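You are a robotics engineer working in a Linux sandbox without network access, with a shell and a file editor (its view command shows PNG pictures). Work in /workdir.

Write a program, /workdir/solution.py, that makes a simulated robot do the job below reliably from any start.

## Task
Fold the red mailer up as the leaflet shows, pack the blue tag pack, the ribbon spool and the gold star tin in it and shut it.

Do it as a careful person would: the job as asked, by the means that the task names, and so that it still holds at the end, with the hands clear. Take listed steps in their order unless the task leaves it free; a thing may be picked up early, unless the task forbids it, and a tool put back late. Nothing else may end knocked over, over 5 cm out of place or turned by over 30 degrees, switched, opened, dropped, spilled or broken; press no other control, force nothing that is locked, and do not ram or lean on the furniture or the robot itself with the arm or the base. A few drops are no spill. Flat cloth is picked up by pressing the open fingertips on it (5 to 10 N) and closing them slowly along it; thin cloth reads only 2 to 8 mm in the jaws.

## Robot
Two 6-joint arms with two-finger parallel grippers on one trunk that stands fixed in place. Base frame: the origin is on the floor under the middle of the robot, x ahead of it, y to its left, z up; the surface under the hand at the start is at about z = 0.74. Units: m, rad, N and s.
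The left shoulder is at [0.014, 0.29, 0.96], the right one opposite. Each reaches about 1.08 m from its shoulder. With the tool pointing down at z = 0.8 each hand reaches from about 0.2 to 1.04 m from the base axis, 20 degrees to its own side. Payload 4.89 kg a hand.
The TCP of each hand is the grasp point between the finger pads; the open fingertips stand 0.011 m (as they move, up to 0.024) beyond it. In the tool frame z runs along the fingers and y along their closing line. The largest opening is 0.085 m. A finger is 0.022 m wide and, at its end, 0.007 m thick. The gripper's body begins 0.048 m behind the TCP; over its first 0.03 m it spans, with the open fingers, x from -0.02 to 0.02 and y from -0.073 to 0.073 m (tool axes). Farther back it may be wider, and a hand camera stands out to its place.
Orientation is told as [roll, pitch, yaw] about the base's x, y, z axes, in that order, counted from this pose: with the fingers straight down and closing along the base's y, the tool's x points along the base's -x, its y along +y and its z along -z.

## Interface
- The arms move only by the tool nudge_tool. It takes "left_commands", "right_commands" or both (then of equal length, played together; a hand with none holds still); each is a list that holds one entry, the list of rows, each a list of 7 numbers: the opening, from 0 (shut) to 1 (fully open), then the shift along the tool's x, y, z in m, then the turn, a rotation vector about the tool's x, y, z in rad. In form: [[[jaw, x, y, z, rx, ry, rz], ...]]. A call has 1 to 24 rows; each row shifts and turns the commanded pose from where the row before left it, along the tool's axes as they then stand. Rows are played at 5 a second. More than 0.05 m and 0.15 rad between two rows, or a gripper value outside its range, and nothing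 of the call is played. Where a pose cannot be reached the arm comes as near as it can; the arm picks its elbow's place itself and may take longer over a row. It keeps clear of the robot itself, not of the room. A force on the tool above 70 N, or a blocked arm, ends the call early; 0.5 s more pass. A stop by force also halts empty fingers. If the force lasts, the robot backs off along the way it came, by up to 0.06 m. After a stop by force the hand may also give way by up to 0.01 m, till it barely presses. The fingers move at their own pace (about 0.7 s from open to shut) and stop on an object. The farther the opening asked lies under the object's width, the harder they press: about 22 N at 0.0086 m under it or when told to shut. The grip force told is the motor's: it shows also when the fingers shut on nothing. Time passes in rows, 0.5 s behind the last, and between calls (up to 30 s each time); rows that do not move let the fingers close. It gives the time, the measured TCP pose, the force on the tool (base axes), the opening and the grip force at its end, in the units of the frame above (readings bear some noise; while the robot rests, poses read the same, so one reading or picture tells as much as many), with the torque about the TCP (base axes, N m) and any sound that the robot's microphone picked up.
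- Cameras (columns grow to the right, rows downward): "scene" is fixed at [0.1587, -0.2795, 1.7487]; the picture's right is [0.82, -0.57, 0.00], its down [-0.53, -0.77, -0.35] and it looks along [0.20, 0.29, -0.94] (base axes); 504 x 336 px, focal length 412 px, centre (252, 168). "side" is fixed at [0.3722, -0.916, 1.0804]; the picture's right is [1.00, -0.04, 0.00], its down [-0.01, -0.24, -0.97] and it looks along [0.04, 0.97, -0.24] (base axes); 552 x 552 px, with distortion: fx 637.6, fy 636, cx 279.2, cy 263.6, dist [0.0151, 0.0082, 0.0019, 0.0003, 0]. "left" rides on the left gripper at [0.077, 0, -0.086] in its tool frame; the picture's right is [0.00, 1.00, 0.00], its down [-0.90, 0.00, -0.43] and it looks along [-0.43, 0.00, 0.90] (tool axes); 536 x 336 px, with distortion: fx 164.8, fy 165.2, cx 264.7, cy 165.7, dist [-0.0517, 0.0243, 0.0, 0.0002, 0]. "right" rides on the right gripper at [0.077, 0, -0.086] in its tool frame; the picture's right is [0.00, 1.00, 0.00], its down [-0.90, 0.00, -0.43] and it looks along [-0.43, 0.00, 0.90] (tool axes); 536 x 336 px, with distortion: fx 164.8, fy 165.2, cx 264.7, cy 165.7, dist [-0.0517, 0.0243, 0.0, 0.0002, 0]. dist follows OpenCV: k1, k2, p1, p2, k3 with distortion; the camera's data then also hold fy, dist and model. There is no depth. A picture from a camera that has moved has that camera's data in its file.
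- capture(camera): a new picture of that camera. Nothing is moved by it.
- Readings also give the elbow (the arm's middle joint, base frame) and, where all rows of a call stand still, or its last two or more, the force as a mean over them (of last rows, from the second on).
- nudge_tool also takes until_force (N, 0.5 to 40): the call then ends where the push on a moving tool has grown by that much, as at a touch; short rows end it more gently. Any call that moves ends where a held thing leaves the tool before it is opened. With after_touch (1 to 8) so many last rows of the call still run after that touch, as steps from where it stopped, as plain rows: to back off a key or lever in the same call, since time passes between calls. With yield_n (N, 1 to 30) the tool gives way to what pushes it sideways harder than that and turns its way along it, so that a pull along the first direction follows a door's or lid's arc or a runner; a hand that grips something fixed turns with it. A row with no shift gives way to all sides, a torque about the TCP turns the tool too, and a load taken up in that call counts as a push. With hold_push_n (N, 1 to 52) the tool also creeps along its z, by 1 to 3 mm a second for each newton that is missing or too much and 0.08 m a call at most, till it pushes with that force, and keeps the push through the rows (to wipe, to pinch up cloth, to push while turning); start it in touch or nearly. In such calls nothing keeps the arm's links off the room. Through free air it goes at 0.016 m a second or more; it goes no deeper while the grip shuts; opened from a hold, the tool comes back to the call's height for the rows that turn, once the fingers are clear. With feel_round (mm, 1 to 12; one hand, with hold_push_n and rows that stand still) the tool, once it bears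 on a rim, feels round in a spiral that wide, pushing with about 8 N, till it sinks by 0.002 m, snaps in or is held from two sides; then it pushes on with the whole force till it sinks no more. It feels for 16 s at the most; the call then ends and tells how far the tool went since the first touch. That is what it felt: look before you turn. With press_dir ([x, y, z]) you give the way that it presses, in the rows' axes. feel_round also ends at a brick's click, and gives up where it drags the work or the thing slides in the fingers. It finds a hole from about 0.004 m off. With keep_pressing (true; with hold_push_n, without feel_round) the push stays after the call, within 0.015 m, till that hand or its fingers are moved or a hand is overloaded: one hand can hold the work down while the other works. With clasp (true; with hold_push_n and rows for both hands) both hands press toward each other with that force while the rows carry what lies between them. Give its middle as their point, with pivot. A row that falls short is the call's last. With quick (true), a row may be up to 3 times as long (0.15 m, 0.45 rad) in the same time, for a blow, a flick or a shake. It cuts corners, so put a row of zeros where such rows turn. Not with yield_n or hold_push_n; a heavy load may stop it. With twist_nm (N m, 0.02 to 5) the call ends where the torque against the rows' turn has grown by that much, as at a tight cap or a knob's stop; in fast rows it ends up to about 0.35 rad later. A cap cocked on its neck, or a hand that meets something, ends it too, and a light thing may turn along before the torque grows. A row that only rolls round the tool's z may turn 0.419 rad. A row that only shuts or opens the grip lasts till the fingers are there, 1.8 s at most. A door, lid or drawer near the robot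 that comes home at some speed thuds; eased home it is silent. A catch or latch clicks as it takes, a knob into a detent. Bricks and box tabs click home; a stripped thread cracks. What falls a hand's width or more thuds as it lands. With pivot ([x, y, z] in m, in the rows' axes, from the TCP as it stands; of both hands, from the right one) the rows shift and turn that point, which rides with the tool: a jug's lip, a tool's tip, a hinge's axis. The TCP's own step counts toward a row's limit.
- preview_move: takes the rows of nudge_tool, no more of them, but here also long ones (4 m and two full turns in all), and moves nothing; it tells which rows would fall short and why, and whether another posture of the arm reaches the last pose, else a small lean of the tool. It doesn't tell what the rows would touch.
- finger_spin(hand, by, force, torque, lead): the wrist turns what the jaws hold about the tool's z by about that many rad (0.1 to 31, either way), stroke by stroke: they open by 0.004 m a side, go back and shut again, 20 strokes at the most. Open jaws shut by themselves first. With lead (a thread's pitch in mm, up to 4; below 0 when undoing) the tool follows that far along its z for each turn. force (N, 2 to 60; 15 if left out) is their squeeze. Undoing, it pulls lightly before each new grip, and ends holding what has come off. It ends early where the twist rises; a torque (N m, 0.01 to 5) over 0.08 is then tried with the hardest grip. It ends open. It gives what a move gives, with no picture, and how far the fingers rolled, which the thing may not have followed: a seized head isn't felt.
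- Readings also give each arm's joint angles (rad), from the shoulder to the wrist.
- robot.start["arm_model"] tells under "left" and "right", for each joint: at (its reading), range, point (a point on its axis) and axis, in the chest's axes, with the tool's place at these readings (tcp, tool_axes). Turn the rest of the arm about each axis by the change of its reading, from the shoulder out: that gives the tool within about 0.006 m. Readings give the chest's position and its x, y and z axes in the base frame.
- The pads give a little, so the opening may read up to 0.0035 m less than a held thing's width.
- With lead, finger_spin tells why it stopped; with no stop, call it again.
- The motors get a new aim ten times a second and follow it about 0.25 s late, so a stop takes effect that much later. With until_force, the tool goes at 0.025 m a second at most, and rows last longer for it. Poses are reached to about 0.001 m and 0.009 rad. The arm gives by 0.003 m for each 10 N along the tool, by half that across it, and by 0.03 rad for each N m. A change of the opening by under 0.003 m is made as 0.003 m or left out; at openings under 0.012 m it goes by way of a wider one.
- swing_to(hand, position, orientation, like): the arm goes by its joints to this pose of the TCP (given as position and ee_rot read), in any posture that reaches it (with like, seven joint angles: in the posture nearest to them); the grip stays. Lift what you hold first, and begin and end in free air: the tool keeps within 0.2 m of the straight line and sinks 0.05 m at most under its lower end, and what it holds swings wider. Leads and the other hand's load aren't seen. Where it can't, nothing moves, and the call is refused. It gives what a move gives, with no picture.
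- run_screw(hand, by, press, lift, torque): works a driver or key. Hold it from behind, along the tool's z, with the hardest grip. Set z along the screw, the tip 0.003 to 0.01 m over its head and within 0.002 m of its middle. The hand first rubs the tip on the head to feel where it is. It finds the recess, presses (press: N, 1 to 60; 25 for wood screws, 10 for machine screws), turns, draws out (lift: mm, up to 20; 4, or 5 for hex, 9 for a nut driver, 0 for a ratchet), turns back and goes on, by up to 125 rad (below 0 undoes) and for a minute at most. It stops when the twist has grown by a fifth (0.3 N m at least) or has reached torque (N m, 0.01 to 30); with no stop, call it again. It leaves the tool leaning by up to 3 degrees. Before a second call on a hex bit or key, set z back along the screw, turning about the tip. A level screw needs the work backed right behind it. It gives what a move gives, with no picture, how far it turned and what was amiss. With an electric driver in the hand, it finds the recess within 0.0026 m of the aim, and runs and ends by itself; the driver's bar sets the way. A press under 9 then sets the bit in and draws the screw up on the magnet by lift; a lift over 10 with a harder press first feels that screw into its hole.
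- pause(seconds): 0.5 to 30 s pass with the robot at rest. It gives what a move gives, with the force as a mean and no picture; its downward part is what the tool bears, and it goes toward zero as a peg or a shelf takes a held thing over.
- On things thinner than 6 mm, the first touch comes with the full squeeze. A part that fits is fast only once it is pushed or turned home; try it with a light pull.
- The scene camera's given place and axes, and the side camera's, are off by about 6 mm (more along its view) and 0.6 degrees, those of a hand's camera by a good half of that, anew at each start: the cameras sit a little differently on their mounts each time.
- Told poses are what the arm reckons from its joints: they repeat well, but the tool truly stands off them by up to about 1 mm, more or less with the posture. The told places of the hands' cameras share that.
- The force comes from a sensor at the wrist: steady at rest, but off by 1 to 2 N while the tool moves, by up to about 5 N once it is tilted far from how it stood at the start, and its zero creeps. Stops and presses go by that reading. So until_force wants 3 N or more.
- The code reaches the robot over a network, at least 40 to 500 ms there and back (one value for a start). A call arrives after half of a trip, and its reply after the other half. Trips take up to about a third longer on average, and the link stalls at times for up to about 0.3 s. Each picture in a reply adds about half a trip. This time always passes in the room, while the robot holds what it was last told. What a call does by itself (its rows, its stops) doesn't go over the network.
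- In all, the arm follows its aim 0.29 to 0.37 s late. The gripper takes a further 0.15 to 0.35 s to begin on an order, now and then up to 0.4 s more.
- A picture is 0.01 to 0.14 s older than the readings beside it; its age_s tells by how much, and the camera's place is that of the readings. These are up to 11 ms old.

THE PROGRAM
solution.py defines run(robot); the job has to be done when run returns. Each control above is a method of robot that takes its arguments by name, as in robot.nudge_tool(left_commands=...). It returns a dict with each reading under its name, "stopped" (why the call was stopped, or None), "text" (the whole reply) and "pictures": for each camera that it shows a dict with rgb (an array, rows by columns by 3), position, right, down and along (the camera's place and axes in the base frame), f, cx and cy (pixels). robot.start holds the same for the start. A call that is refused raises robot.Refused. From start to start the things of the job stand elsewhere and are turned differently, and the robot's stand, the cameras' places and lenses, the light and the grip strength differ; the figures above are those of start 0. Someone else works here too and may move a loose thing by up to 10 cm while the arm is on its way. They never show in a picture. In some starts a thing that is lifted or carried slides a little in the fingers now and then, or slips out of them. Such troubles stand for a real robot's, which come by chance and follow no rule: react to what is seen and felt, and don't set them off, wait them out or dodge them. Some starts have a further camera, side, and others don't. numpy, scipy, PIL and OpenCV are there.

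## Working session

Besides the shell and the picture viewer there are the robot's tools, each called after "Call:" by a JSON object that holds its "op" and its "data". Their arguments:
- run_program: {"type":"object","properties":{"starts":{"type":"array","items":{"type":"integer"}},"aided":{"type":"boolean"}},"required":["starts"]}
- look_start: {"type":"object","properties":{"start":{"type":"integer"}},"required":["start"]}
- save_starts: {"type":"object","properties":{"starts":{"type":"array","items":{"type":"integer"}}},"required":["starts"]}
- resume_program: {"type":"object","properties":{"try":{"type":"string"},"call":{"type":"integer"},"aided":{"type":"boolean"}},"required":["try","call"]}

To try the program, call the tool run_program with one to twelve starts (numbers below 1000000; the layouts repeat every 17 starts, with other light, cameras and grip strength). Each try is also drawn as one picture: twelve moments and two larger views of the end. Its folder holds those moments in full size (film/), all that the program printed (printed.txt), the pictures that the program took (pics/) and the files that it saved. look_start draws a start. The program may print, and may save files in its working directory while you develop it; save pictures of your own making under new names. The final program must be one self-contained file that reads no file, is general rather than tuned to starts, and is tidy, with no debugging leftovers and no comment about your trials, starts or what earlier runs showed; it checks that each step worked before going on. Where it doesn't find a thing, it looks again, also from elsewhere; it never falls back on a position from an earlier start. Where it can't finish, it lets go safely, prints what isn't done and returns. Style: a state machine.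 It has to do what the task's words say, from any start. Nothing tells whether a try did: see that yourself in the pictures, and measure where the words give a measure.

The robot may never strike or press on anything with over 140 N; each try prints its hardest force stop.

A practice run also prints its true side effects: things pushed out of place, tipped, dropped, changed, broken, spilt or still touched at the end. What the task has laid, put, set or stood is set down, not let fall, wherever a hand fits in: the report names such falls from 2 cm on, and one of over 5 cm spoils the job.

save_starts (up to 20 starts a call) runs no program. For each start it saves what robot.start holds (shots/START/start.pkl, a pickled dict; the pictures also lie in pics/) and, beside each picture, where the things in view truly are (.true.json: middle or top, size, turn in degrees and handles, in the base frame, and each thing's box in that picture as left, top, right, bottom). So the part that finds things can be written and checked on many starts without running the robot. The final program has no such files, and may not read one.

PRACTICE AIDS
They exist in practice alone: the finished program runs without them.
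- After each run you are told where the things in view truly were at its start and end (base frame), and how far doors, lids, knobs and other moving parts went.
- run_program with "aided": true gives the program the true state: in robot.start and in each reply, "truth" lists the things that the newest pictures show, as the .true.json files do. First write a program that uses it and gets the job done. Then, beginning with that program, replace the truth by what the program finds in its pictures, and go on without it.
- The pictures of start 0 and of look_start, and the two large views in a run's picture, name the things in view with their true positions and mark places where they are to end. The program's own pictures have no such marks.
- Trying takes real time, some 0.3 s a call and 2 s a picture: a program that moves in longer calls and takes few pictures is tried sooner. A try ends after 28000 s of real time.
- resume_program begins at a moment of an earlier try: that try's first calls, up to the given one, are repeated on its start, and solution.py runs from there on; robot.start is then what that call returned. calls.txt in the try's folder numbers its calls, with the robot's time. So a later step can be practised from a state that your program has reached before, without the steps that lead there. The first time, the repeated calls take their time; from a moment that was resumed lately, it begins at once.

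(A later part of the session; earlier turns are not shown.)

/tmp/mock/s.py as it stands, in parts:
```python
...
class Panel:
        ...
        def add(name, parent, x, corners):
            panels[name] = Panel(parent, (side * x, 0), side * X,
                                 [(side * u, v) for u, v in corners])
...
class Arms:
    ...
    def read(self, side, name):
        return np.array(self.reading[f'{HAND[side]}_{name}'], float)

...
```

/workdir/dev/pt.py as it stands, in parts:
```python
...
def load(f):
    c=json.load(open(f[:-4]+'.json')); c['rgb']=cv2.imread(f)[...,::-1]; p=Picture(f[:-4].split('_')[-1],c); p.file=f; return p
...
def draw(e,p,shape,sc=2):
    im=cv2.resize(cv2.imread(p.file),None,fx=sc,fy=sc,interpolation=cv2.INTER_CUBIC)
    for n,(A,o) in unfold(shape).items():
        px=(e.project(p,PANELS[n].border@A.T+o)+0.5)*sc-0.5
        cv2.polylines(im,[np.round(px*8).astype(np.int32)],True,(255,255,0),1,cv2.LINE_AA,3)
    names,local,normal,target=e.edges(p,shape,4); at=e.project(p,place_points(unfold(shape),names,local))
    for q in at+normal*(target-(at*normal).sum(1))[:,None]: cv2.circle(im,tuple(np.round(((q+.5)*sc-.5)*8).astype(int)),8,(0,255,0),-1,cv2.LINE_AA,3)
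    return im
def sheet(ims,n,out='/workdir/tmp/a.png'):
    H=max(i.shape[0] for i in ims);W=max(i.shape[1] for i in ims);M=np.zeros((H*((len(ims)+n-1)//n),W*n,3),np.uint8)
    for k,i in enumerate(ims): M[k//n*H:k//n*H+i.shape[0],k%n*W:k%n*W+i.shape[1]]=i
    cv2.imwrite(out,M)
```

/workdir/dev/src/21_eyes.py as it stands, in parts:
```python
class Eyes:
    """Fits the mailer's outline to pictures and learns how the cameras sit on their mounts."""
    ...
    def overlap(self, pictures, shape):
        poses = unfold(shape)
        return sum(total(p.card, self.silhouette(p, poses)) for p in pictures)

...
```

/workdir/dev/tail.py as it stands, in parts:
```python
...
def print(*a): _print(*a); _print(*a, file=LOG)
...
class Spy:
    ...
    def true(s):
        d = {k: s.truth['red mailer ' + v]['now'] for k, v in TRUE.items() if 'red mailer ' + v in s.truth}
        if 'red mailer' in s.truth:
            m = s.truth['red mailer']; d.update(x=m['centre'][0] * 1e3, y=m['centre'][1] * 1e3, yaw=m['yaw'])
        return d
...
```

```bash
cd /workdir && grep -n "saw" runs/047_start212/log.txt | tail -8 | cut -c1-260;  grep -n "saw" runs/047_start215/log.txt | tail -6 | cut -c1-260; sed -n "/=== (.pack., .gold/,/=== (.fold_wing/p" runs/047_start208/log.txt | cut -c1-200 | head -40
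```

```text
81:   saw x=534(-1.0) y=151(+0.2) yaw=-79(-0.3) B=87(+0.7) tk=18(+0.0) F=49(+0.4) Lbe=-36(+2.8) Rbe=1(+40.1) agree 0.81
89:   saw x=535(-0.6) y=152(-0.4) yaw=-79(+0.1) B=87(+0.6) tk=18(+0.2) F=94(+0.1) Lbe=-39(-0.7) Lfe=-36(+3.0) Rbe=-1(+37.4) Rfe=-38(+0.7) agree 0.85
97:   saw x=536(-0.5) y=152(-0.3) yaw=-79(-0.0) B=87(+0.5) tk=19(+0.7) F=90(+1.4) Lbe=-39(+0.0) Lfe=-39(+0.0) Rbe=-0(+38.1) Rfe=-40(-0.9) agree 0.68
107:   saw x=536(-1.2) y=151(-0.5) yaw=-79(-0.1) B=86(+0.6) tk=19(+0.9) F=88(+1.8) Lbe=-39(-0.0) Lfe=-38(+0.1) Rbe=-1(-88.9) Rfe=6(-82.1) agree 0.68
116:   saw x=536(-1.0) y=152(-0.4) yaw=-79(-0.1) B=86(+0.6) tk=19(+0.9) F=87(+0.9) Lbe=-39(-0.1) Lfe=-39(-0.2) Rbe=-0(-88.2) Rfe=-1(-89.4) agree 0.70
126:   saw x=536(-0.6) y=152(-0.3) yaw=-79(-0.2) B=86(+0.6) tk=18(+0.6) F=86(+1.4) Lbe=-38(+0.0) Lfe=-38(+0.2) Rbe=-0(-90.4) Rfe=9(-81.8) agree 0.68
135:   saw x=536(-0.8) y=152(-0.2) yaw=-79(-0.2) B=86(+0.7) tk=18(+0.5) F=85(+0.6) Lbe=-38(+0.0) Lfe=-39(-0.2) Rbe=-0(-90.5) Rfe=-1(-91.6) agree 0.69
145:   saw x=536(-0.5) y=152(-0.2) yaw=-79(-0.2) B=84(+0.6) tk=18(+0.3) F=86(+1.2) Lbe=-39(-0.0) Lfe=-39(-0.1) Rbe=0(-90.2) Rfe=9(-81.5) agree 0.69
100:   saw x=610(-0.3) y=82(-0.3) yaw=-88(-0.2) B=88(+0.8) tk=18(+0.4) F=88(-0.6) Lbe=-36(+1.5) Lfe=-36(+0.1) Rbe=-38(-0.7) Rfe=-34(+2.0) agree 0.70
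110:   saw x=610(+0.0) y=82(-0.3) yaw=-88(-0.2) B=85(+0.6) tk=19(+1.4) F=84(-1.1) Lbe=-36(+1.3) Lfe=-36(+0.4) Rbe=-88(-177.6) Rfe=-1(-88.3) agree 0.67
119:   saw x=610(+0.0) y=82(-0.2) yaw=-88(-0.3) B=85(+0.7) tk=18(+0.2) F=84(-0.9) Lbe=-35(+1.6) Lfe=-36(+0.5) Rbe=-88(-177.9) Rfe=-1(-88.2) agree 0.69
129:   saw x=610(-0.6) y=82(+0.0) yaw=-88(-0.3) B=85(+0.5) tk=19(+1.4) F=83(-1.1) Lbe=-36(+1.2) Lfe=-36(+0.4) Rbe=-128(-218.5) Rfe=-1(-90.8) agree 0.68
138:   saw x=611(-0.5) y=82(+0.1) yaw=-88(-0.5) B=85(+0.8) tk=18(+0.1) F=83(-1.1) Lbe=-36(+1.3) Lfe=-36(+0.2) Rbe=-136(-226.0) Rfe=-1(-90.7) agree 0.71
148:   saw x=611(-0.1) y=82(-0.0) yaw=-88(-0.5) B=84(+0.6) tk=19(+1.3) F=83(-1.3) Lbe=-36(+1.1) Lfe=-36(+0.5) Rbe=-93(-183.1) Rfe=-1(-92.3) agree 0.68
=== ('pack', 'gold star tin') after call 252
#253 park:836 t550 r(170.4,-50.0,200.3) 
   saw x=562(+1.0) y=195(-1.0) yaw=-89(+0.0) B=90(+0.6) tk=18(-0.4) F=88(-1.5) agree 0.84
#257 preview every row is in reach
#258 look_for:1331 t555 r(376.2,-180.6,201.5) w85.2 
   fit gold err [1.2 0.2 0. ] 
#261 preview every row is in reach
#262 approach:1345 t559 r(378.3,-191.5,70.9) w85.2 
   fit gold err [0.1 0.2 0. ] 
#265 pick:1397 t562 r(377.9,-192.6,31.4) w68.4 >> tin(385,-251,16)
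#266 pick:1398 t564 r(377.9,-192.6,7.9) F(-0,0,2) w68.4 TOUCH 
   fit gold err [58.2  8.2 -0.3] 
#267 pick:1402 t566 r(379.0,-193.0,10.7) w68.4 
#268 pick:1403 t568 r(378.9,-192.7,10.9) w40.4 
  setback: the gold star tin is not in the hand
#269 withdraw:975 t570 r(378.7,-192.8,10.3) w56.4 
#270 withdraw:978 t572 r(378.9,-193.1,65.6) w56.4 
#271 park:836 t574 r(169.4,-50.3,201.0) 
pack gold star tin
=== ('pack', 'gold star tin') after call 271
   saw x=562(+1.0) y=195(-1.2) yaw=-89(+0.0) B=90(+0.6) tk=18(-0.5) F=88(-1.5) agree 0.84
#275 preview every row is in reach
#276 look_for:1331 t579 r(379.4,-180.5,199.8) w85.2 
   fit gold err [0.6 0.  0. ] 
#279 preview every row is in reach
#280 approach:1345 t583 r(385.7,-250.0,71.4) w85.2 
   fit gold err [0.2 0.4 0. ] 
#283 pick:1397 t586 r(384.5,-250.0,30.9) w67.9 
#284 pick:1398 t588 r(385.4,-250.3,7.7) w68.4 TOUCH 
   fit gold err [ 0.6  0.4 -0.5] 
#285 pick:1402 t590 r(385.3,-250.8,10.3) w67.9 
#286 pick:1403 t592 r(385.4,-250.9,12.1) w49.9 
#287 pick:1406 t594 r(384.8,-250.8,104.6) w49.9 >> tin(384,-251,109)
#288 set_down:1420 t598 r(18.6,-24.0,107.1) w49.9 >> tin(18,-24,112)
#289 set_down:1422 t600 r(17.7,-25.4,29.3) w49.9 >> tin(17,-25,34)
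#290 set_down:1424 t602 r(18.3,-24.9,6.2) w49.9 TOUCH >> tin(18,-25,11)
#291 set_down:1427 t604 r(18.0,-25.1,4.8) w55.6 
#292 set_down:1429 t606 r(17.9,-25.0,106.3) w55.6 
#293 find_packed:1311 t608 r(-0.2,-19.9,134.8) w85.2 
   find gold score 0.31 err [3. 1.] ['right']
```

```bash
cd /workdir && cat dev/pt.py | head -40; cat dev/m.py; ls runs/047_start212/pics | tail -30 | tr '\n' ' '; grep -n "saw\|===" runs/047_start220/log.txt | cut -c1-170 | head -40
```

```text
# offline perception helpers
import glob,json,pickle,time,sys
exec(''.join(open(f).read() for f in sorted(glob.glob('/workdir/dev/src/[0-2]*.py'))))
np.set_printoptions(precision=2,suppress=True,linewidth=200)
def load(f):
    c=json.load(open(f[:-4]+'.json')); c['rgb']=cv2.imread(f)[...,::-1]; p=Picture(f[:-4].split('_')[-1],c); p.file=f; return p
def truth(n):
    d={}
    for f in glob.glob(f'/workdir/shots/{n}/pics/*.true.json'):
        for t in json.load(open(f))['things']: d[t['name']]=t
    return d
def draw(e,p,shape,sc=2):
    im=cv2.resize(cv2.imread(p.file),None,fx=sc,fy=sc,interpolation=cv2.INTER_CUBIC)
    for n,(A,o) in unfold(shape).items():
        px=(e.project(p,PANELS[n].border@A.T+o)+0.5)*sc-0.5
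        cv2.polylines(im,[np.round(px*8).astype(np.int32)],True,(255,255,0),1,cv2.LINE_AA,3)
    names,local,normal,target=e.edges(p,shape,4); at=e.project(p,place_points(unfold(shape),names,local))
    for q in at+normal*(target-(at*normal).sum(1))[:,None]: cv2.circle(im,tuple(np.round(((q+.5)*sc-.5)*8).astype(int)),8,(0,255,0),-1,cv2.LINE_AA,3)
    return im
def sheet(ims,n,out='/workdir/tmp/a.png'):
    H=max(i.shape[0] for i in ims);W=max(i.shape[1] for i in ims);M=np.zeros((H*((len(ims)+n-1)//n),W*n,3),np.uint8)
    for k,i in enumerate(ims): M[k//n*H:k//n*H+i.shape[0],k%n*W:k%n*W+i.shape[1]]=i
    cv2.imwrite(out,M)
import sys,cv2,numpy as np,glob,os
# m.py out ncols scale files...
out,n,sc=sys.argv[1],int(sys.argv[2]),float(sys.argv[3])
ims=[]
for f in sys.argv[4:]:
    crop=None
    if ':' in f: f,c=f.split(':'); crop=list(map(int,c.split(',')))
    im=cv2.imread(f)
    if crop: im=im[crop[1]:crop[3],crop[0]:crop[2]]
    im=cv2.resize(im,None,fx=sc,fy=sc,interpolation=cv2.INTER_CUBIC if sc>1 else cv2.INTER_AREA)
    cv2.putText(im,os.path.basename(f)[:-4],(4,14),0,0.5,(0,255,0),1)
    ims.append(im)
H=max(i.shape[0] for i in ims);W=max(i.shape[1] for i in ims)
r=(len(ims)+n-1)//n
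M=np.zeros((H*r,W*n,3),np.uint8)
for k,i in enumerate(ims): M[k//n*H:k//n*H+i.shape[0],k%n*W:k%n*W+i.shape[1]]=i
cv2.imwrite(out,M)
120_left.json 120_left.png 121_right.json 121_right.png 133_scene.json 133_scene.png 134_left.json 134_left.png 135_right.json 135_right.png 142_left.json 142_left.png 143_right.json 143_right.png 155_scene.json 155_scene.png 156_left.json 156_left.png 157_right.json 157_right.png 163_left.json 163_left.png 164_right.json 164_right.png 176_scene.json 176_scene.png 177_left.json 177_left.png 178_right.json 178_right.png 2:=== ('search',) after call 0
6:=== ('survey',) after call 0
10:   saw x=699(-0.2) y=136(+0.2) yaw=-129(-0.2) agree 0.93
14:=== ('raise_lid',) after call 10
20:   saw x=699(+0.1) y=136(+0.2) yaw=-129(-0.1) agree 0.90
44:   saw x=696(-0.7) y=133(+0.1) yaw=-128(+0.0) B=51(+0.7) tk=32(+1.5) agree 0.92
46:=== ('set_wall', 'back wall') after call 44
55:   saw x=696(-0.9) y=134(+0.6) yaw=-128(-0.1) B=97(+1.1) tk=33(+1.8) Lbe=-3(+32.9) Rbe=-36(-0.4) agree 0.91
57:=== ('slide',) after call 55
60:   saw x=696(-0.9) y=133(+0.1) yaw=-128(-0.2) B=97(+1.0) tk=33(+2.6) Lbe=-36(-0.9) Rbe=-36(-0.6) agree 0.93
66:   saw x=715(+1.0) y=155(+3.2) yaw=-129(-0.2) B=97(+1.1) tk=33(+2.6) Lbe=-36(-0.9) Rbe=-36(-0.6) agree 0.93
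68:   saw x=690(-7.0) y=70(-10.0) yaw=-75(+7.0) B=97(+1.1) tk=33(+2.6) Lbe=-36(-0.9) Rbe=-36(-0.6) agree 0.93
72:   saw x=697(-0.2) y=79(-0.2) yaw=-82(-0.1) B=87(+0.4) tk=31(+0.2) Lbe=-37(-0.9) Rbe=-36(-0.5) agree 0.91
74:=== ('raise_front',) after call 72
80:   saw x=697(+0.2) y=78(-0.8) yaw=-82(-0.2) B=86(+0.2) tk=31(+0.4) Lbe=-37(-1.0) Rbe=-36(-0.7) agree 0.91
90:   saw x=701(-0.2) y=80(-0.3) yaw=-81(-0.5) B=86(+0.4) tk=30(-0.2) F=48(-0.2) Lbe=-37(-1.3) Rbe=-36(-0.5) agree 0.83
92:=== ('set_wall', 'front wall') after call 91
98:   saw x=700(-0.8) y=80(+0.1) yaw=-81(-0.4) B=86(+0.2) tk=31(+0.4) F=49(+0.1) Lbe=-32(+3.1) Rbe=-36(-0.8) agree 0.80
106:   saw x=705(-0.9) y=82(-0.3) yaw=-80(-0.1) B=86(+0.4) tk=30(-0.6) F=92(-0.4) Lbe=-36(-0.4) Lfe=-31(+3.5) Rbe=-36(-0.2) Rfe=-34(+0.5) agree 0.86
108:=== ('fold_ears', 1) after call 108
115:   saw x=706(-0.1) y=81(-0.7) yaw=-80(-0.2) B=86(+0.2) tk=31(+0.6) F=89(+0.4) Lbe=-36(-0.0) Lfe=-34(-0.0) Rbe=-36(-0.8) Rfe=-1(+33.1) agree 0.87
125:   saw x=706(+0.2) y=81(-0.6) yaw=-80(-0.2) B=84(+0.5) tk=30(-0.6) F=86(+1.1) Lbe=-35(+0.2) Lfe=-34(+0.1) Rbe=98(+10.3) Rfe=81(-7.5) agree 0.84
127:=== ('fold_ears', -1) after call 128
133:   saw x=705(-0.8) y=82(-0.3) yaw=-80(-0.3) B=84(+0.1) tk=33(+2.0) F=84(-0.5) Lbe=-36(-0.4) Lfe=-34(-0.1) Rbe=107(+19.1) Rfe=92(+4.0) agree 0.84
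143:   saw x=706(-1.4) y=82(-0.5) yaw=-80(-0.2) B=84(+0.4) tk=32(+0.9) F=85(+0.1) Lbe=92(+5.3) Lfe=88(-0.4) Rbe=107(+18.6) Rfe=93(+4.3) agree 0.78
145:=== ('raise_side', -1) after call 147
158:   saw x=707(-0.6) y=80(-0.7) yaw=-80(+0.0) B=84(+0.3) tk=31(+0.6) F=85(+0.2) Lbe=93(+5.4) Lfe=93(+5.1) Li=31(+2.4) Lo=40(-44.0) Rbe=108(+20.4) Rfe=93(+5.0) agree 0.7
160:=== ('roll_side', -1) after call 162
175:   saw x=708(-0.5) y=81(-0.1) yaw=-80(-0.1) B=88(+0.1) tk=32(+1.3) F=87(-0.5) Lbe=83(-6.2) Lfe=83(-6.8) Li=90(+3.9) Lo=90(-0.0) Lt=73(-19.9) Rbe=105(+17.0) Rfe=90(+2.
177:=== ('raise_side', 1) after call 179
183:   saw x=708(-0.1) y=80(-0.5) yaw=-80(-0.1) B=88(+0.0) tk=31(+0.9) F=85(-2.3) Rbe=121(+33.1) Rfe=92(+3.4) agree 0.89
195:   saw x=709(+0.1) y=82(-0.1) yaw=-81(-0.7) B=89(+0.3) tk=30(-0.3) F=86(-2.4) Rbe=124(+35.8) Rfe=98(+9.4) Ri=29(+1.9) Ro=41(-43.4) agree 0.83
197:=== ('roll_side', 1) after call 200
211:   saw x=709(+0.3) y=82(-0.0) yaw=-81(-0.6) B=89(+0.2) tk=31(+0.3) F=86(-2.4) Rbe=83(-6.5) Rfe=82(-7.3) Ri=90(+4.3) Ro=90(+0.1) Rt=77(-16.7) agree 0.86
213:=== ('pack', 'blue tag pack') after call 216
216:   saw x=710(-0.1) y=83(+0.3) yaw=-81(-0.2) B=89(-0.0) tk=29(-0.3) F=88(-1.3) agree 0.84
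231:=== ('pack', 'blue tag pack') after call 234
232:   saw x=710(-0.1) y=83(+0.1) yaw=-81(-0.1) B=89(-0.0) tk=29(-0.3) F=88(-1.3) agree 0.85
258:=== ('pack', 'ribbon spool') after call 260
260:   saw x=710(+0.5) y=84(+0.2) yaw=-81(-0.2) B=89(-0.2) tk=28(-0.5) F=88(-1.3) agree 0.85
```

```bash
cd /workdir && cat > /tmp/v1.py <<'EOF'
exec(open('/workdir/dev/pt.py').read())
ims=[]
for d,fs in (('047_start212',['133_scene','135_right','134_left']),):
  for f in fs:
    p=load(f'/workdir/runs/{d}/pics/{f}.png'); im=cv2.imread(p.file)
    m=np.zeros_like(im); m[p.card==1]=(0,0,255); m[p.card==0]=(90,90,90); m[p.card==-1]=(255,255,255)
    ims+= [im,m]
sheet(ims,2)
EOF
python3 /tmp/v1.py
```

```text
(no output)
```

View /workdir/tmp/a.png

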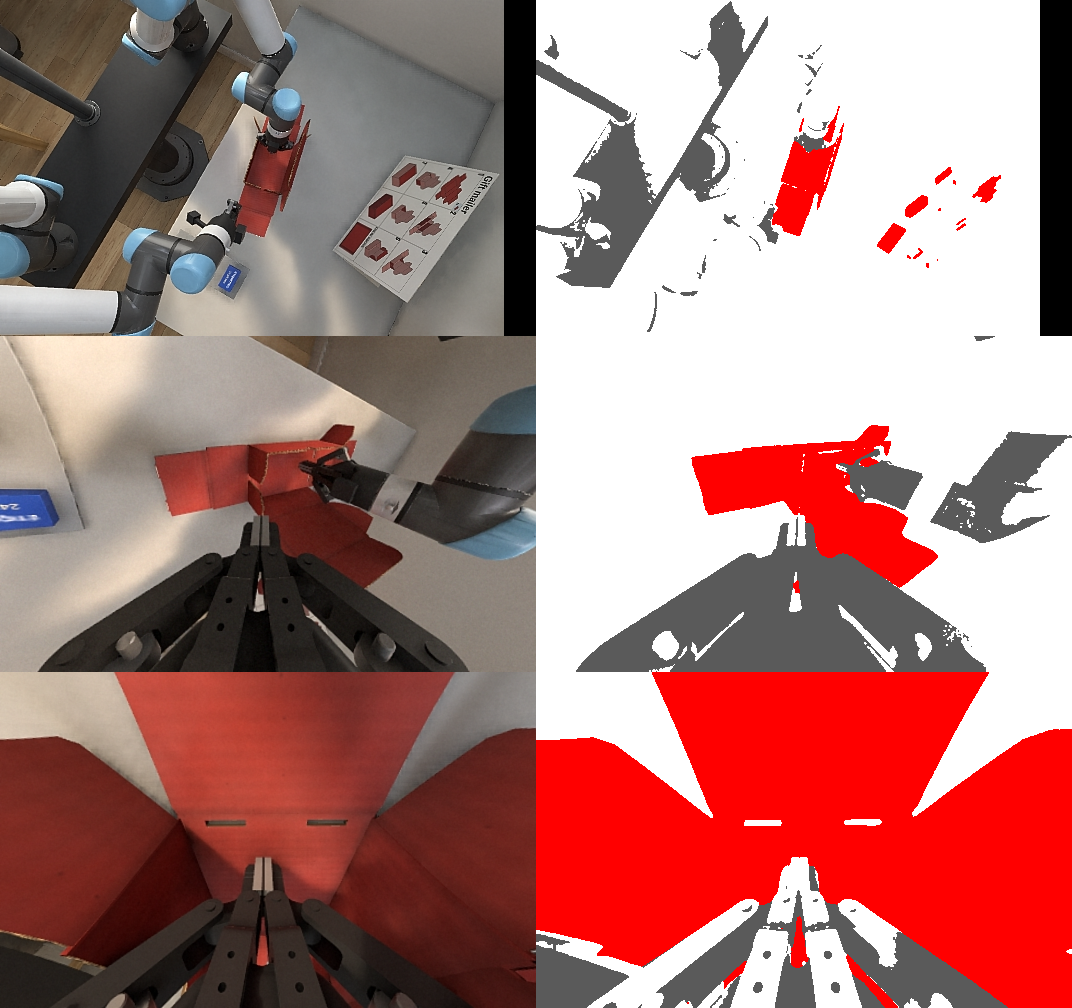

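```bash
cd /workdir && cat > /tmp/v2.py <<'EOF'
exec(open('/workdir/dev/pt.py').read())
for d,st,fs in (('047_start212',111,['133_scene','135_right','134_left']),('047_start215',112,None)):
    S=pickle.load(open(f'/workdir/runs/{d}/state_{st}.pkl','rb')); sh=dict(S[1]['shape']); e=Eyes(); e.mounts=S[3]
    print(e.mounts)
    if fs is None:
        a=sorted(glob.glob(f'/workdir/runs/{d}/pics/*scene.png')); n=int(a[-3].split('/')[-1][:3]); fs=[f'{n:03d}_scene',f'{n+2:03d}_right',f'{n+1:03d}_left']
    sh['right back ear']=sh['right front ear']=88
    P=[load(f'/workdir/runs/{d}/pics/{f}.png') for f in fs]
    for ear in ('right back ear','right front ear'):
        for p in P:
            b=e.overlap([p],sh); print(ear,p.camera,[int(e.overlap([p],dict(sh,**{ear:a}))-b) for a in range(-50,111,10)])
    if st==111: sheet([draw(e,p,sh,1.5) for p in P],2)
EOF
python3 /tmp/v2.py
```

```text
{'scene': array([-0.43, -1.89,  7.64,  0.11,  0.21,  0.09,  0.03]), 'side': array([0., 0., 0., 0., 0., 0., 0.]), 'left': array([ 1.42, -0.67,  3.14, -0.14, -0.18,  0.34,  0.08]), 'right': array([ 3.98,  0.85, -0.83, -0.67, -0.2 , -0.02,  0.09])}
right back ear scene [-33, -34, -23, -24, -47, -44, -19, -12, -6, -4, -2, -1, 0, 0, 0, 0, 0]
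right back ear right [-457, -529, -570, -593, -589, -560, -478, -357, -258, -150, -64, 0, 0, 0, 0, 0, 0]
right back ear left [1203, 1203, 1203, 1203, 1288, 1414, 1123, 833, 614, 426, 243, 98, -3, -14, 0, 105, 264]
right front ear scene [-51, -48, -42, -53, -43, -29, -3, 0, 0, 0, 0, 0, 0, 0, 0, 0, 0]
right front ear right [-282, -158, -51, -70, -53, 0, 0, 0, 0, 0, 0, 0, 0, 0, 0, 0, 0]
right front ear left [1174, 1175, 1181, 1181, 1021, 709, 392, 122, -67, -91, -76, -48, -27, 0, 0, 4, 6]
{'scene': array([ 1.34,  3.34,  0.03, -0.05, -0.07,  0.3 , -0.12]), 'side': array([0., 0., 0., 0., 0., 0., 0.]), 'left': array([ 2.24,  0.87, 12.05, -0.23,  0.27,  0.08,  0.14]), 'right': array([ 1.71, -1.68, -4.11, -0.31, -0.22,  0.06,  0.06])}
right back ear scene [-191, -216, -234, -229, -225, -201, -142, -86, -47, -19, 0, 0, 0, 0, 0, 0, 0]
right back ear right [-499, -560, -601, -623, -617, -575, -466, -367, -256, -162, -61, 0, 0, 0, 0, 0, 0]
right back ear left [1954, 1954, 1954, 1954, 1878, 1755, 1354, 1040, 747, 554, 339, 169, 45, 9, 26, 127, 295]
right front ear scene [-125, -91, -51, -22, -11, 0, 0, 0, 0, 0, 0, 0, 0, 0, 0, 0, 0]
right front ear right [-339, -243, -125, -35, -57, 0, 0, 0, 0, 0, 0, 0, 0, 0, 0, 0, 0]
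right front ear left [1893, 1893, 1893, 1893, 1638, 1243, 843, 520, 224, 79, -41, -38, -28, -13, 6, 24, 53]
```

```bash
cd /workdir && cat dev/ds.py; cat runs/047_start205/calls.txt | sed -n 200,260p | cut -c1-100 | grep -n capture | head -20; ls runs/047_start205/pics | tail -24 | grep png | tr '\n' ' '
```

```text
# dataset of (picture, truth) from aided runs and start shots
exec(open('/workdir/dev/pt.py').read())
import os,re
def dataset(pats):
    out=[]
    for pat in pats:
      for r in sorted(glob.glob(f'/workdir/runs/{pat}')):
        ts=sorted(glob.glob(r+'/truth_*.pkl'),key=lambda f:int(re.findall(r'\d+',f)[-1]))
        fs=sorted(glob.glob(r+'/pics/*.png'),key=lambda f:int(os.path.basename(f).split('_')[0]))[-len(ts):] if ts else []
        for f,t in zip(fs,ts):
            cam,tr=pickle.load(open(t,'rb'))
            if not f.endswith(cam+'.png'): print('mismatch',r); break
            out.append((f,tr,int(re.findall(r'\d+',t)[-1])))
    return out
def starts(): return [(f'/workdir/shots/{n}/pics/000_{c}.png',truth(n),0) for n in range(17) for c in('scene','left','right')]
2:201 418.1 s capture
3:202 418.3 s capture
4:203 418.5 s capture
7:206 422.2 s capture
8:207 422.4 s capture
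11:210 428.0 s capture
12:211 428.2 s capture
22:221 446.8 s capture
23:222 446.9 s capture
24:223 447.2 s capture
27:226 449.9 s capture
28:227 450.1 s capture
31:230 455.7 s capture
32:231 455.9 s capture
35:234 458.4 s capture
36:235 458.7 s capture
42:241 469.0 s capture
43:242 469.2 s capture
44:243 469.4 s capture
47:246 472.1 s capture
261_scene.png 264_scene.png 265_right.png 268_scene.png 269_right.png 275_scene.png 276_left.png 277_right.png 280_right.png 281_scene.png 284_scene.png 285_right.png 
```

```bash
cd /workdir/runs/047_start205/pics && ls *.png | tail -22 | tr '\n' ' '; R=$(ls *_right.png | tail -8); python3 /workdir/dev/m.py /workdir/tmp/a.png 2 1.2 $(echo $R | cut -d' ' -f2,5,6,8)
```

```text
236_left.png 237_right.png 240_right.png 241_scene.png 244_scene.png 245_right.png 255_scene.png 256_left.png 257_right.png 260_right.png 261_scene.png 264_scene.png 265_right.png 268_scene.png 269_right.png 275_scene.png 276_left.png 277_right.png 280_right.png 281_scene.png 284_scene.png 285_right.png 
```

View /workdir/tmp/a.png

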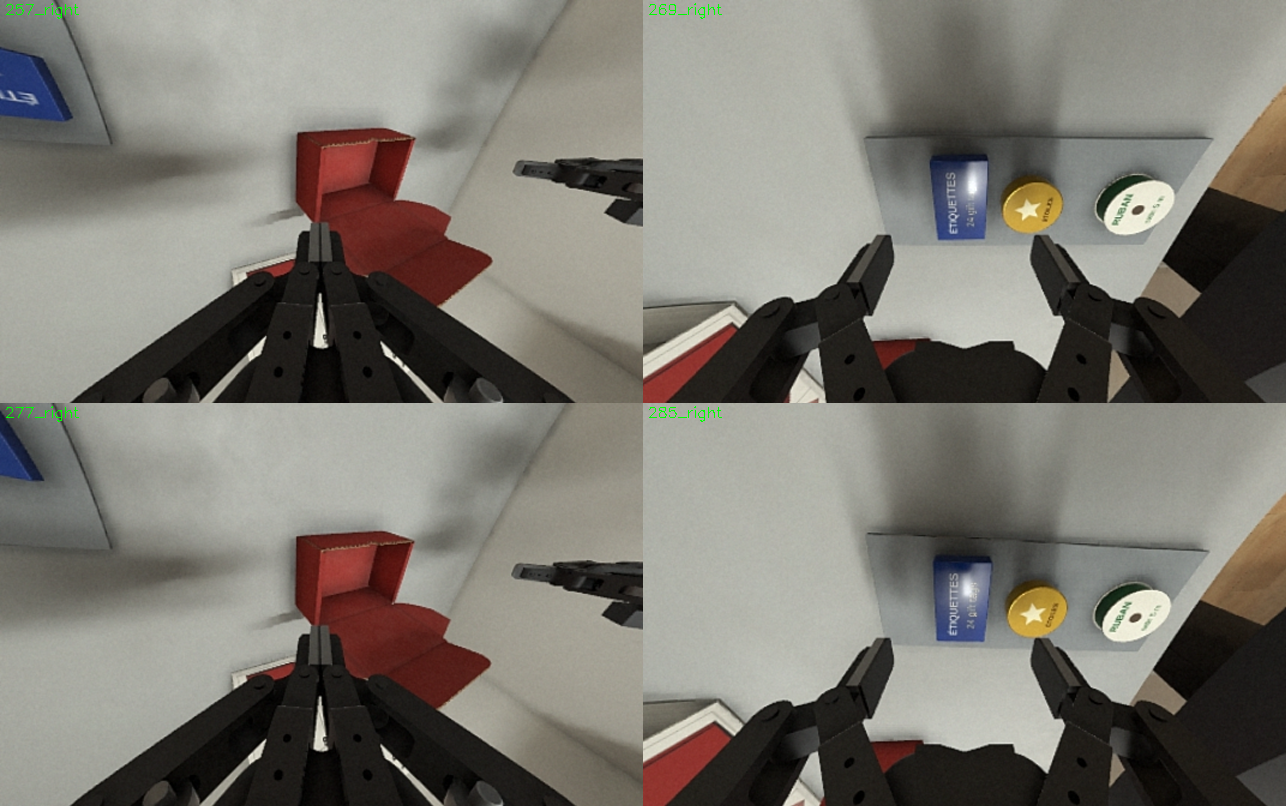

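```bash
cd /workdir && sed -n '/=== (.pack/,/ribbon/p' runs/047_start220/log.txt | cut -c1-200 | head -42; grep -n "cabinet" -B3 -A12 dev/mock.py | head -70; grep table runs/047_start220/log.txt | head -2; ls runs/047_start220/film
```

```text
=== ('pack', 'blue tag pack') after call 216
#217 unpin:855 t407 l(-44.4,-10.3,23.1) >> F=89
#218 park:836 t411 l(-170.7,-50.1,199.8) 
   saw x=710(-0.1) y=83(+0.3) yaw=-81(-0.2) B=89(-0.0) tk=29(-0.3) F=88(-1.3) agree 0.84
#222 preview every row is in reach
#223 look_for:1331 t413 r(239.4,-179.8,200.2) w85.2 >> lid=-0
   fit blue err [0.9 0.6 0. ] -1.0
#226 preview every row is in reach
#227 approach:1345 t417 r(243.2,-206.9,72.1) w85.2 
   find blue score 0.36 err [18. 11.] ['scene', 'right']
   fit blue err [3.2 3.6 0. ] 0.0
#230 pick:1397 t419 r(240.0,-203.7,31.7) w63.3 
#231 pick:1398 t422 r(229.2,-194.5,14.7) w63.3 stopped in row 9 (right hand): the arm was blocked (forearm on something outside); the commanded pose is now the measured one 
  setback: stopped in row 9 (right hand): the arm was blocked (forearm on something outside); the commanded pose is now the measured one
#232 withdraw:975 t423 r(229.5,-194.8,14.5) w79.2 
#233 withdraw:978 t425 r(230.7,-199.1,68.7) w79.2 
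#234 park:836 t427 r(170.4,-49.9,199.9) F(0,2,0) 
pack blue tag pack
=== ('pack', 'blue tag pack') after call 234
   saw x=710(-0.1) y=83(+0.1) yaw=-81(-0.1) B=89(-0.0) tk=29(-0.3) F=88(-1.3) agree 0.85
#238 preview every row is in reach
#239 look_for:1331 t430 r(251.6,-179.2,199.9) w85.2 
   fit blue err [0.6 0.6 0. ] -1.5
#242 preview every row is in reach
#243 approach:1345 t434 r(241.9,-207.6,71.9) w85.2 
   find blue score 0.37 err [18.  8.] ['scene', 'right']
   fit blue err [10.5  8.5  0. ] 0.5
#246 pick:1397 t436 r(235.9,-196.0,32.0) w63.3 
#247 pick:1398 t438 r(237.0,-196.7,8.4) w63.3 TOUCH 
   fit blue err [-0.1  1.6 -0.7] 0.0
#248 pick:1402 t439 r(238.8,-204.0,12.5) w63.3 
#249 pick:1403 t441 r(239.2,-206.4,12.6) w42.9 >> pack(241,-209,16)
#250 pick:1406 t443 r(243.4,-211.2,104.2) w42.9 >> pack(245,-214,108)
#251 set_down:1420 t446 r(-16.1,-4.8,108.0) w42.9 >> tk=28 pack(-16,-7,111)
#252 set_down:1422 t448 r(-15.9,1.7,30.1) w42.9 >> pack(-15,-2,34)
#253 set_down:1424 t451 r(-15.8,5.0,7.4) w42.9 TOUCH >> pack(-16,2,11)
#254 set_down:1427 t452 r(-16.1,4.1,6.4) w51.6 
#255 set_down:1429 t454 r(-15.6,1.0,34.8) w51.6 
#256 push_aside:1435 t456 r(24.1,3.2,8.6) 
#257 push_aside:1437 t458 r(-12.1,4.5,8.0) >> pack(-46,1,11)
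#258 push_aside:1438 t459 r(0.6,-7.6,109.8) 
#259 find_packed:1311 t461 r(-0.7,-19.8,135.1) w85.2 
7-    A=rod(np.array([0,0,1.]),np.radians(table[2])); out={}
8-    for k in('eh','fa','w1','w2','w3','cam','lk'):
9-        P=(np.linspace(c[k][0],c[k][1],7)*1000-(table[0],table[1],0))@A; r=c[k][2]*1000+5
10:        for n,d in(('wall',1215-P[:,1].max()),('back',815-P[:,0].max()),('cabinet',np.hypot(np.hypot(np.maximum(280-P[:,0],0),np.maximum(P[:,1]+15,0)),np.maximum(P[:,2]-1030,0)).min())):
11-            out[n]=min(out.get(n,(999,)),(d-r,k))
12-    return out
13-class Mock:
14-    class Refused(Exception): pass
15-    mock=True
16-    def __init__(s,n):
17-        st=pickle.load(open(f'/workdir/shots/{n}/start.pkl','rb')); s.A={h:Arm(st,h) for h in('left','right')}
18-        s.q={h:a.q0.copy() for h,a in s.A.items()}; s.p={h:np.array(st[h+'_position']) for h in s.A}
19-        s.R={h:Rot.from_euler('xyz',st[h+'_ee_rot']).as_matrix()@R0 for h in s.A}; s.j={h:1 for h in s.A}
20-        d={}
21-        for f in glob.glob(f'/workdir/shots/{n}/pics/*.true.json'):
22-            for t in json.load(open(f))['things']: d[t['name']]=t
--
46-                    if g[0]<ROOM: w[k_]=min(w.get(k_,(999,)),g)
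47-                g=min(((min(c[h][k][0][2],c[h][k][1][2])-c[h][k][2]-0.74)*1000,k) for k in('fa','w1','w2','w3','cam'))
48-                if g[0]<30: w['low '+h]=min(w.get('low '+h,(99,)),g)
49:        if s.n==1: w.pop('cabinet',0)
50-        if 'pack' in s.tag: w={k:v for k,v in w.items() if v[1]!='elbow'}
51-        if w: s.log.append(f"#{s.n}{s.tag} "+'; '.join(f'{k} {v[0]:.0f} {v[1]}' for k,v in w.items()))
52-        s.t+=0.7; L=s.read()
53-        if kw.get('until_force')==3: L['stopped']='as much as was asked'
54-        return L
55-    def capture(s,camera): s.n+=1; return {'stopped':None,'text':'','truth':s.truth,'pictures':{}}
56-    def pause(s,seconds): s.n+=1; s.t+=seconds; return s.read()
57-if __name__=='__main__':
58-    os.makedirs('/tmp/mock',exist_ok=True); os.chdir('/tmp/mock'); G={}; exec(open('/workdir/solution.py').read(),G)
59-    for n in (map(int,sys.argv[1:]) if len(sys.argv)>1 else range(17)):
60-        m=Mock(n)
61-        with contextlib.redirect_stdout(io.StringIO()): G['run'](m)
   table [ 180. -150.] -46
#22 touch_table:908 t28 r(50.3,314.6,4.8) w25.2 TOUCH 
00_0s.png
01_41s.png
02_92s.png
03_138s.png
04_204s.png
05_307s.png
06_413s.png
07_434s.png
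08_469s.png
09_525s.png
10_612s.png
11_652s.png
```

```bash
cd /workdir && python3 dev/m.py tmp/a.png 2 1.0 runs/047_start220/film/00_0s.png runs/047_start220/film/07_434s.png; python3 -c "
import cv2; print(cv2.imread('/workdir/tmp/a.png').shape)"; grep -n "TABLES" dev/mock.py | head -3 | cut -c1-600; cat dev/kin.py | head -50
```

```text
(400, 1280, 3)
4:TABLES=[(200,-530,0),(250,-478,0),(205,-430,0),(250,-520,0),(195,-430,0),(300,-530,0),(300,-528,0),(275,-480,0),(340,-480,0),(300,-480,0),(240,-530,0),(260,-540,0),(210,-480,0),(340,-425,0),(310,-378,0),(280,-370,0),(180,-155,-45)]
23:        s.truth=list(d.values()); s.d=d; st['truth']=s.truth; s.start=st; s.n=0; s.t=0; s.log=[]; s.tag=''; s.table=TABLES[n]
import numpy as np, pickle
from scipy.spatial.transform import Rotation as Rot
def rod(a,t):
    K=np.array([[0,-a[2],a[1]],[a[2],0,-a[0]],[-a[1],a[0],0]]); return np.eye(3)+np.sin(t)*K+(1-np.cos(t))*K@K
class Arm:
    def __init__(s,start,h):
        m=start['arm_model'][h]; k=[0,1,3,4,5,6]; s.c=np.array(start['chest position'])
        s.q0=np.array(m['at'])[k]; s.lim=np.array(m['range'])[k]; s.P=np.array(m['point'])[k]+s.c
        s.A=np.array(m['axis'])[k]; s.A/=np.linalg.norm(s.A,axis=1)[:,None]; s.t=np.array(m['tcp'])+s.c; s.R=np.array(m['tool_axes']).T
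    def fk(s,q):
        R=np.eye(3);o=np.zeros(3);P=[];A=[]
        for i in range(6):
            p=R@s.P[i]+o;a=R@s.A[i];P.append(p);A.append(a)
            r=rod(a,q[i]-s.q0[i]);R=r@R;o=r@(o-p)+p
        return R@s.t+o,R@s.R,np.array(P),np.array(A)
    def ik(s,p,R,q,n=30):
        q=q.copy()
        for _ in range(n):
            t,Rc,P,A=s.fk(q); e=np.r_[p-t,0.3*Rot.from_matrix(R@Rc.T).as_rotvec()]
            if np.abs(e).max()<2e-4: break
            J=np.r_[np.cross(A,t-P).T,0.3*A.T]
            d=J.T@np.linalg.solve(J@J.T+2e-4*np.eye(6),e); d*=min(1,0.4/np.abs(d).max())
            q=np.clip(q+d,s.lim[:,0],s.lim[:,1])
        return q,np.abs(e).max()
    def caps(s,q,j=0):
        t,R,P,A=s.fk(q); z=R[:,2];x=R[:,0];y=R[:,1]
        S,E,W1,W2=P[1],P[2],P[3],P[4]; C=t-0.242*z; a=S-P[0]; a[2]=0; a/=np.linalg.norm(a)
        u=E+0.131*a-S;u/=np.linalg.norm(u); f=W1-E;f/=np.linalg.norm(f); w=C-W2;w/=np.linalg.norm(w); Z=np.array([0,0,1.])
        hw=0.045+0.011*j
        return {'sh':(P[0]-.25*Z,P[0]+.02*Z,.06),'uh':(S-.1*a,S+.02*a,.06),'ua':(S,S+.4*u,.05),'eh':(E+.02*a,E+.14*a,.055),'fa':(E+.01*f,E+.39*f,.038),
         'w1':(W1-.02*a,W1+.12*a,.04),'w2':(W2-.01*w,W2+.11*w,.04),'w3':(C-.02*z,C+.13*z,.04),'lk':(t-.062*z-hw*y,t-.062*z+hw*y,.02),
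         'fa1':(t-.062*z-hw*y,t+.015*z-.045*j*y,.012),'fa2':(t-.062*z+hw*y,t+.015*z+.045*j*y,.012),'cam':(t-.1*z-.04*x,t-.1*z+.082*x,.02)}
def segd(a,b,c,d):
    """all pairs distances between segments a-b (n) and c-d (m)"""
    u=(b-a)[:,None];v=(d-c)[None];w=a[:,None]-c[None]
    A=(u*u).sum(-1);B=(u*v).sum(-1);C=(v*v).sum(-1);Dd=(u*w).sum(-1);E=(v*w).sum(-1)
    s=np.clip((B*E-C*Dd)/np.maximum(A*C-B*B,1e-12),0,1);t=np.clip((B*s+E)/C,0,1);s=np.clip((B*t-Dd)/A,0,1)
    return np.linalg.norm(w+s[...,None]*u-t[...,None]*v,axis=-1)
def gap(c1,c2,k1=None,k2=None):
    k1=k1 or list(c1);k2=k2 or list(c2); f=lambda c,k,i:np.array([c[n][i] for n in k])
    d=segd(f(c1,k1,0),f(c1,k1,1),f(c2,k2,0),f(c2,k2,1))-f(c1,k1,2)[:,None]-f(c2,k2,2)[None]
    i,j=np.unravel_index(d.argmin(),d.shape); return d[i,j]*1000,k1[i]+'-'+k2[j]
def selfgap(c): return min(gap(c,c,['w1','w2','w3','lk','cam'],['sh','uh','ua']),gap(c,c,['fa'],['sh','uh']),gap(c,c,['lk','cam'],['fa','w1']))
```

View /workdir/tmp/a.png

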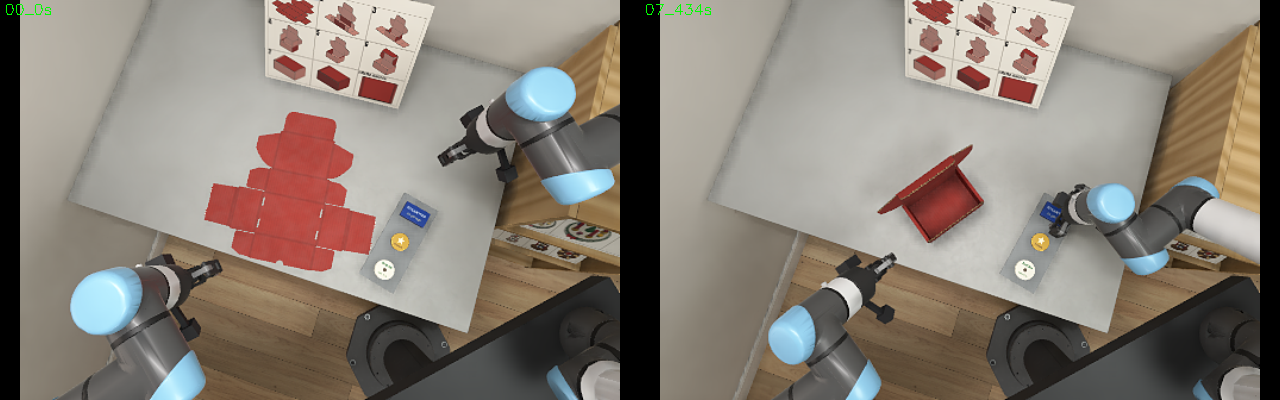

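```bash
cd /workdir && ls shots/16/pics/*.png; python3 dev/m.py tmp/a.png 2 1.3 shots/16/pics/000_scene.png shots/16/pics/000_right.png shots/16/pics/000_left.png shots/15/pics/000_right.png; python3 - <<'EOF'
import json,glob
s=set()
for f in glob.glob('/workdir/shots/16/pics/*.true.json'):
    for t in json.load(open(f))['things']:
        if 'mailer' not in t['name'] and t['name'] not in s: s.add(t['name']); print({k:v for k,v in t.items() if k in('name','centre','size','yaw','top')})
EOF
```

```text
shots/16/pics/000_left.png
shots/16/pics/000_right.png
shots/16/pics/000_scene.png
shots/16/pics/000_side.png
{'name': 'blue tag pack', 'centre': [0.542, -0.188, 0.756], 'size': [0.075, 0.045, 0.016], 'yaw': -148.0}
{'name': 'ribbon spool', 'centre': [0.446, -0.036, 0.756], 'size': [0.054, 0.054, 0.016], 'yaw': -148.0}
{'name': 'gold star tin', 'centre': [0.494, -0.112, 0.756], 'size': [0.05, 0.05, 0.016], 'yaw': -148.0}
{'name': 'goods board', 'centre': [0.494, -0.112, 0.744], 'size': [0.11, 0.27, 0.008], 'yaw': -148.0}
```

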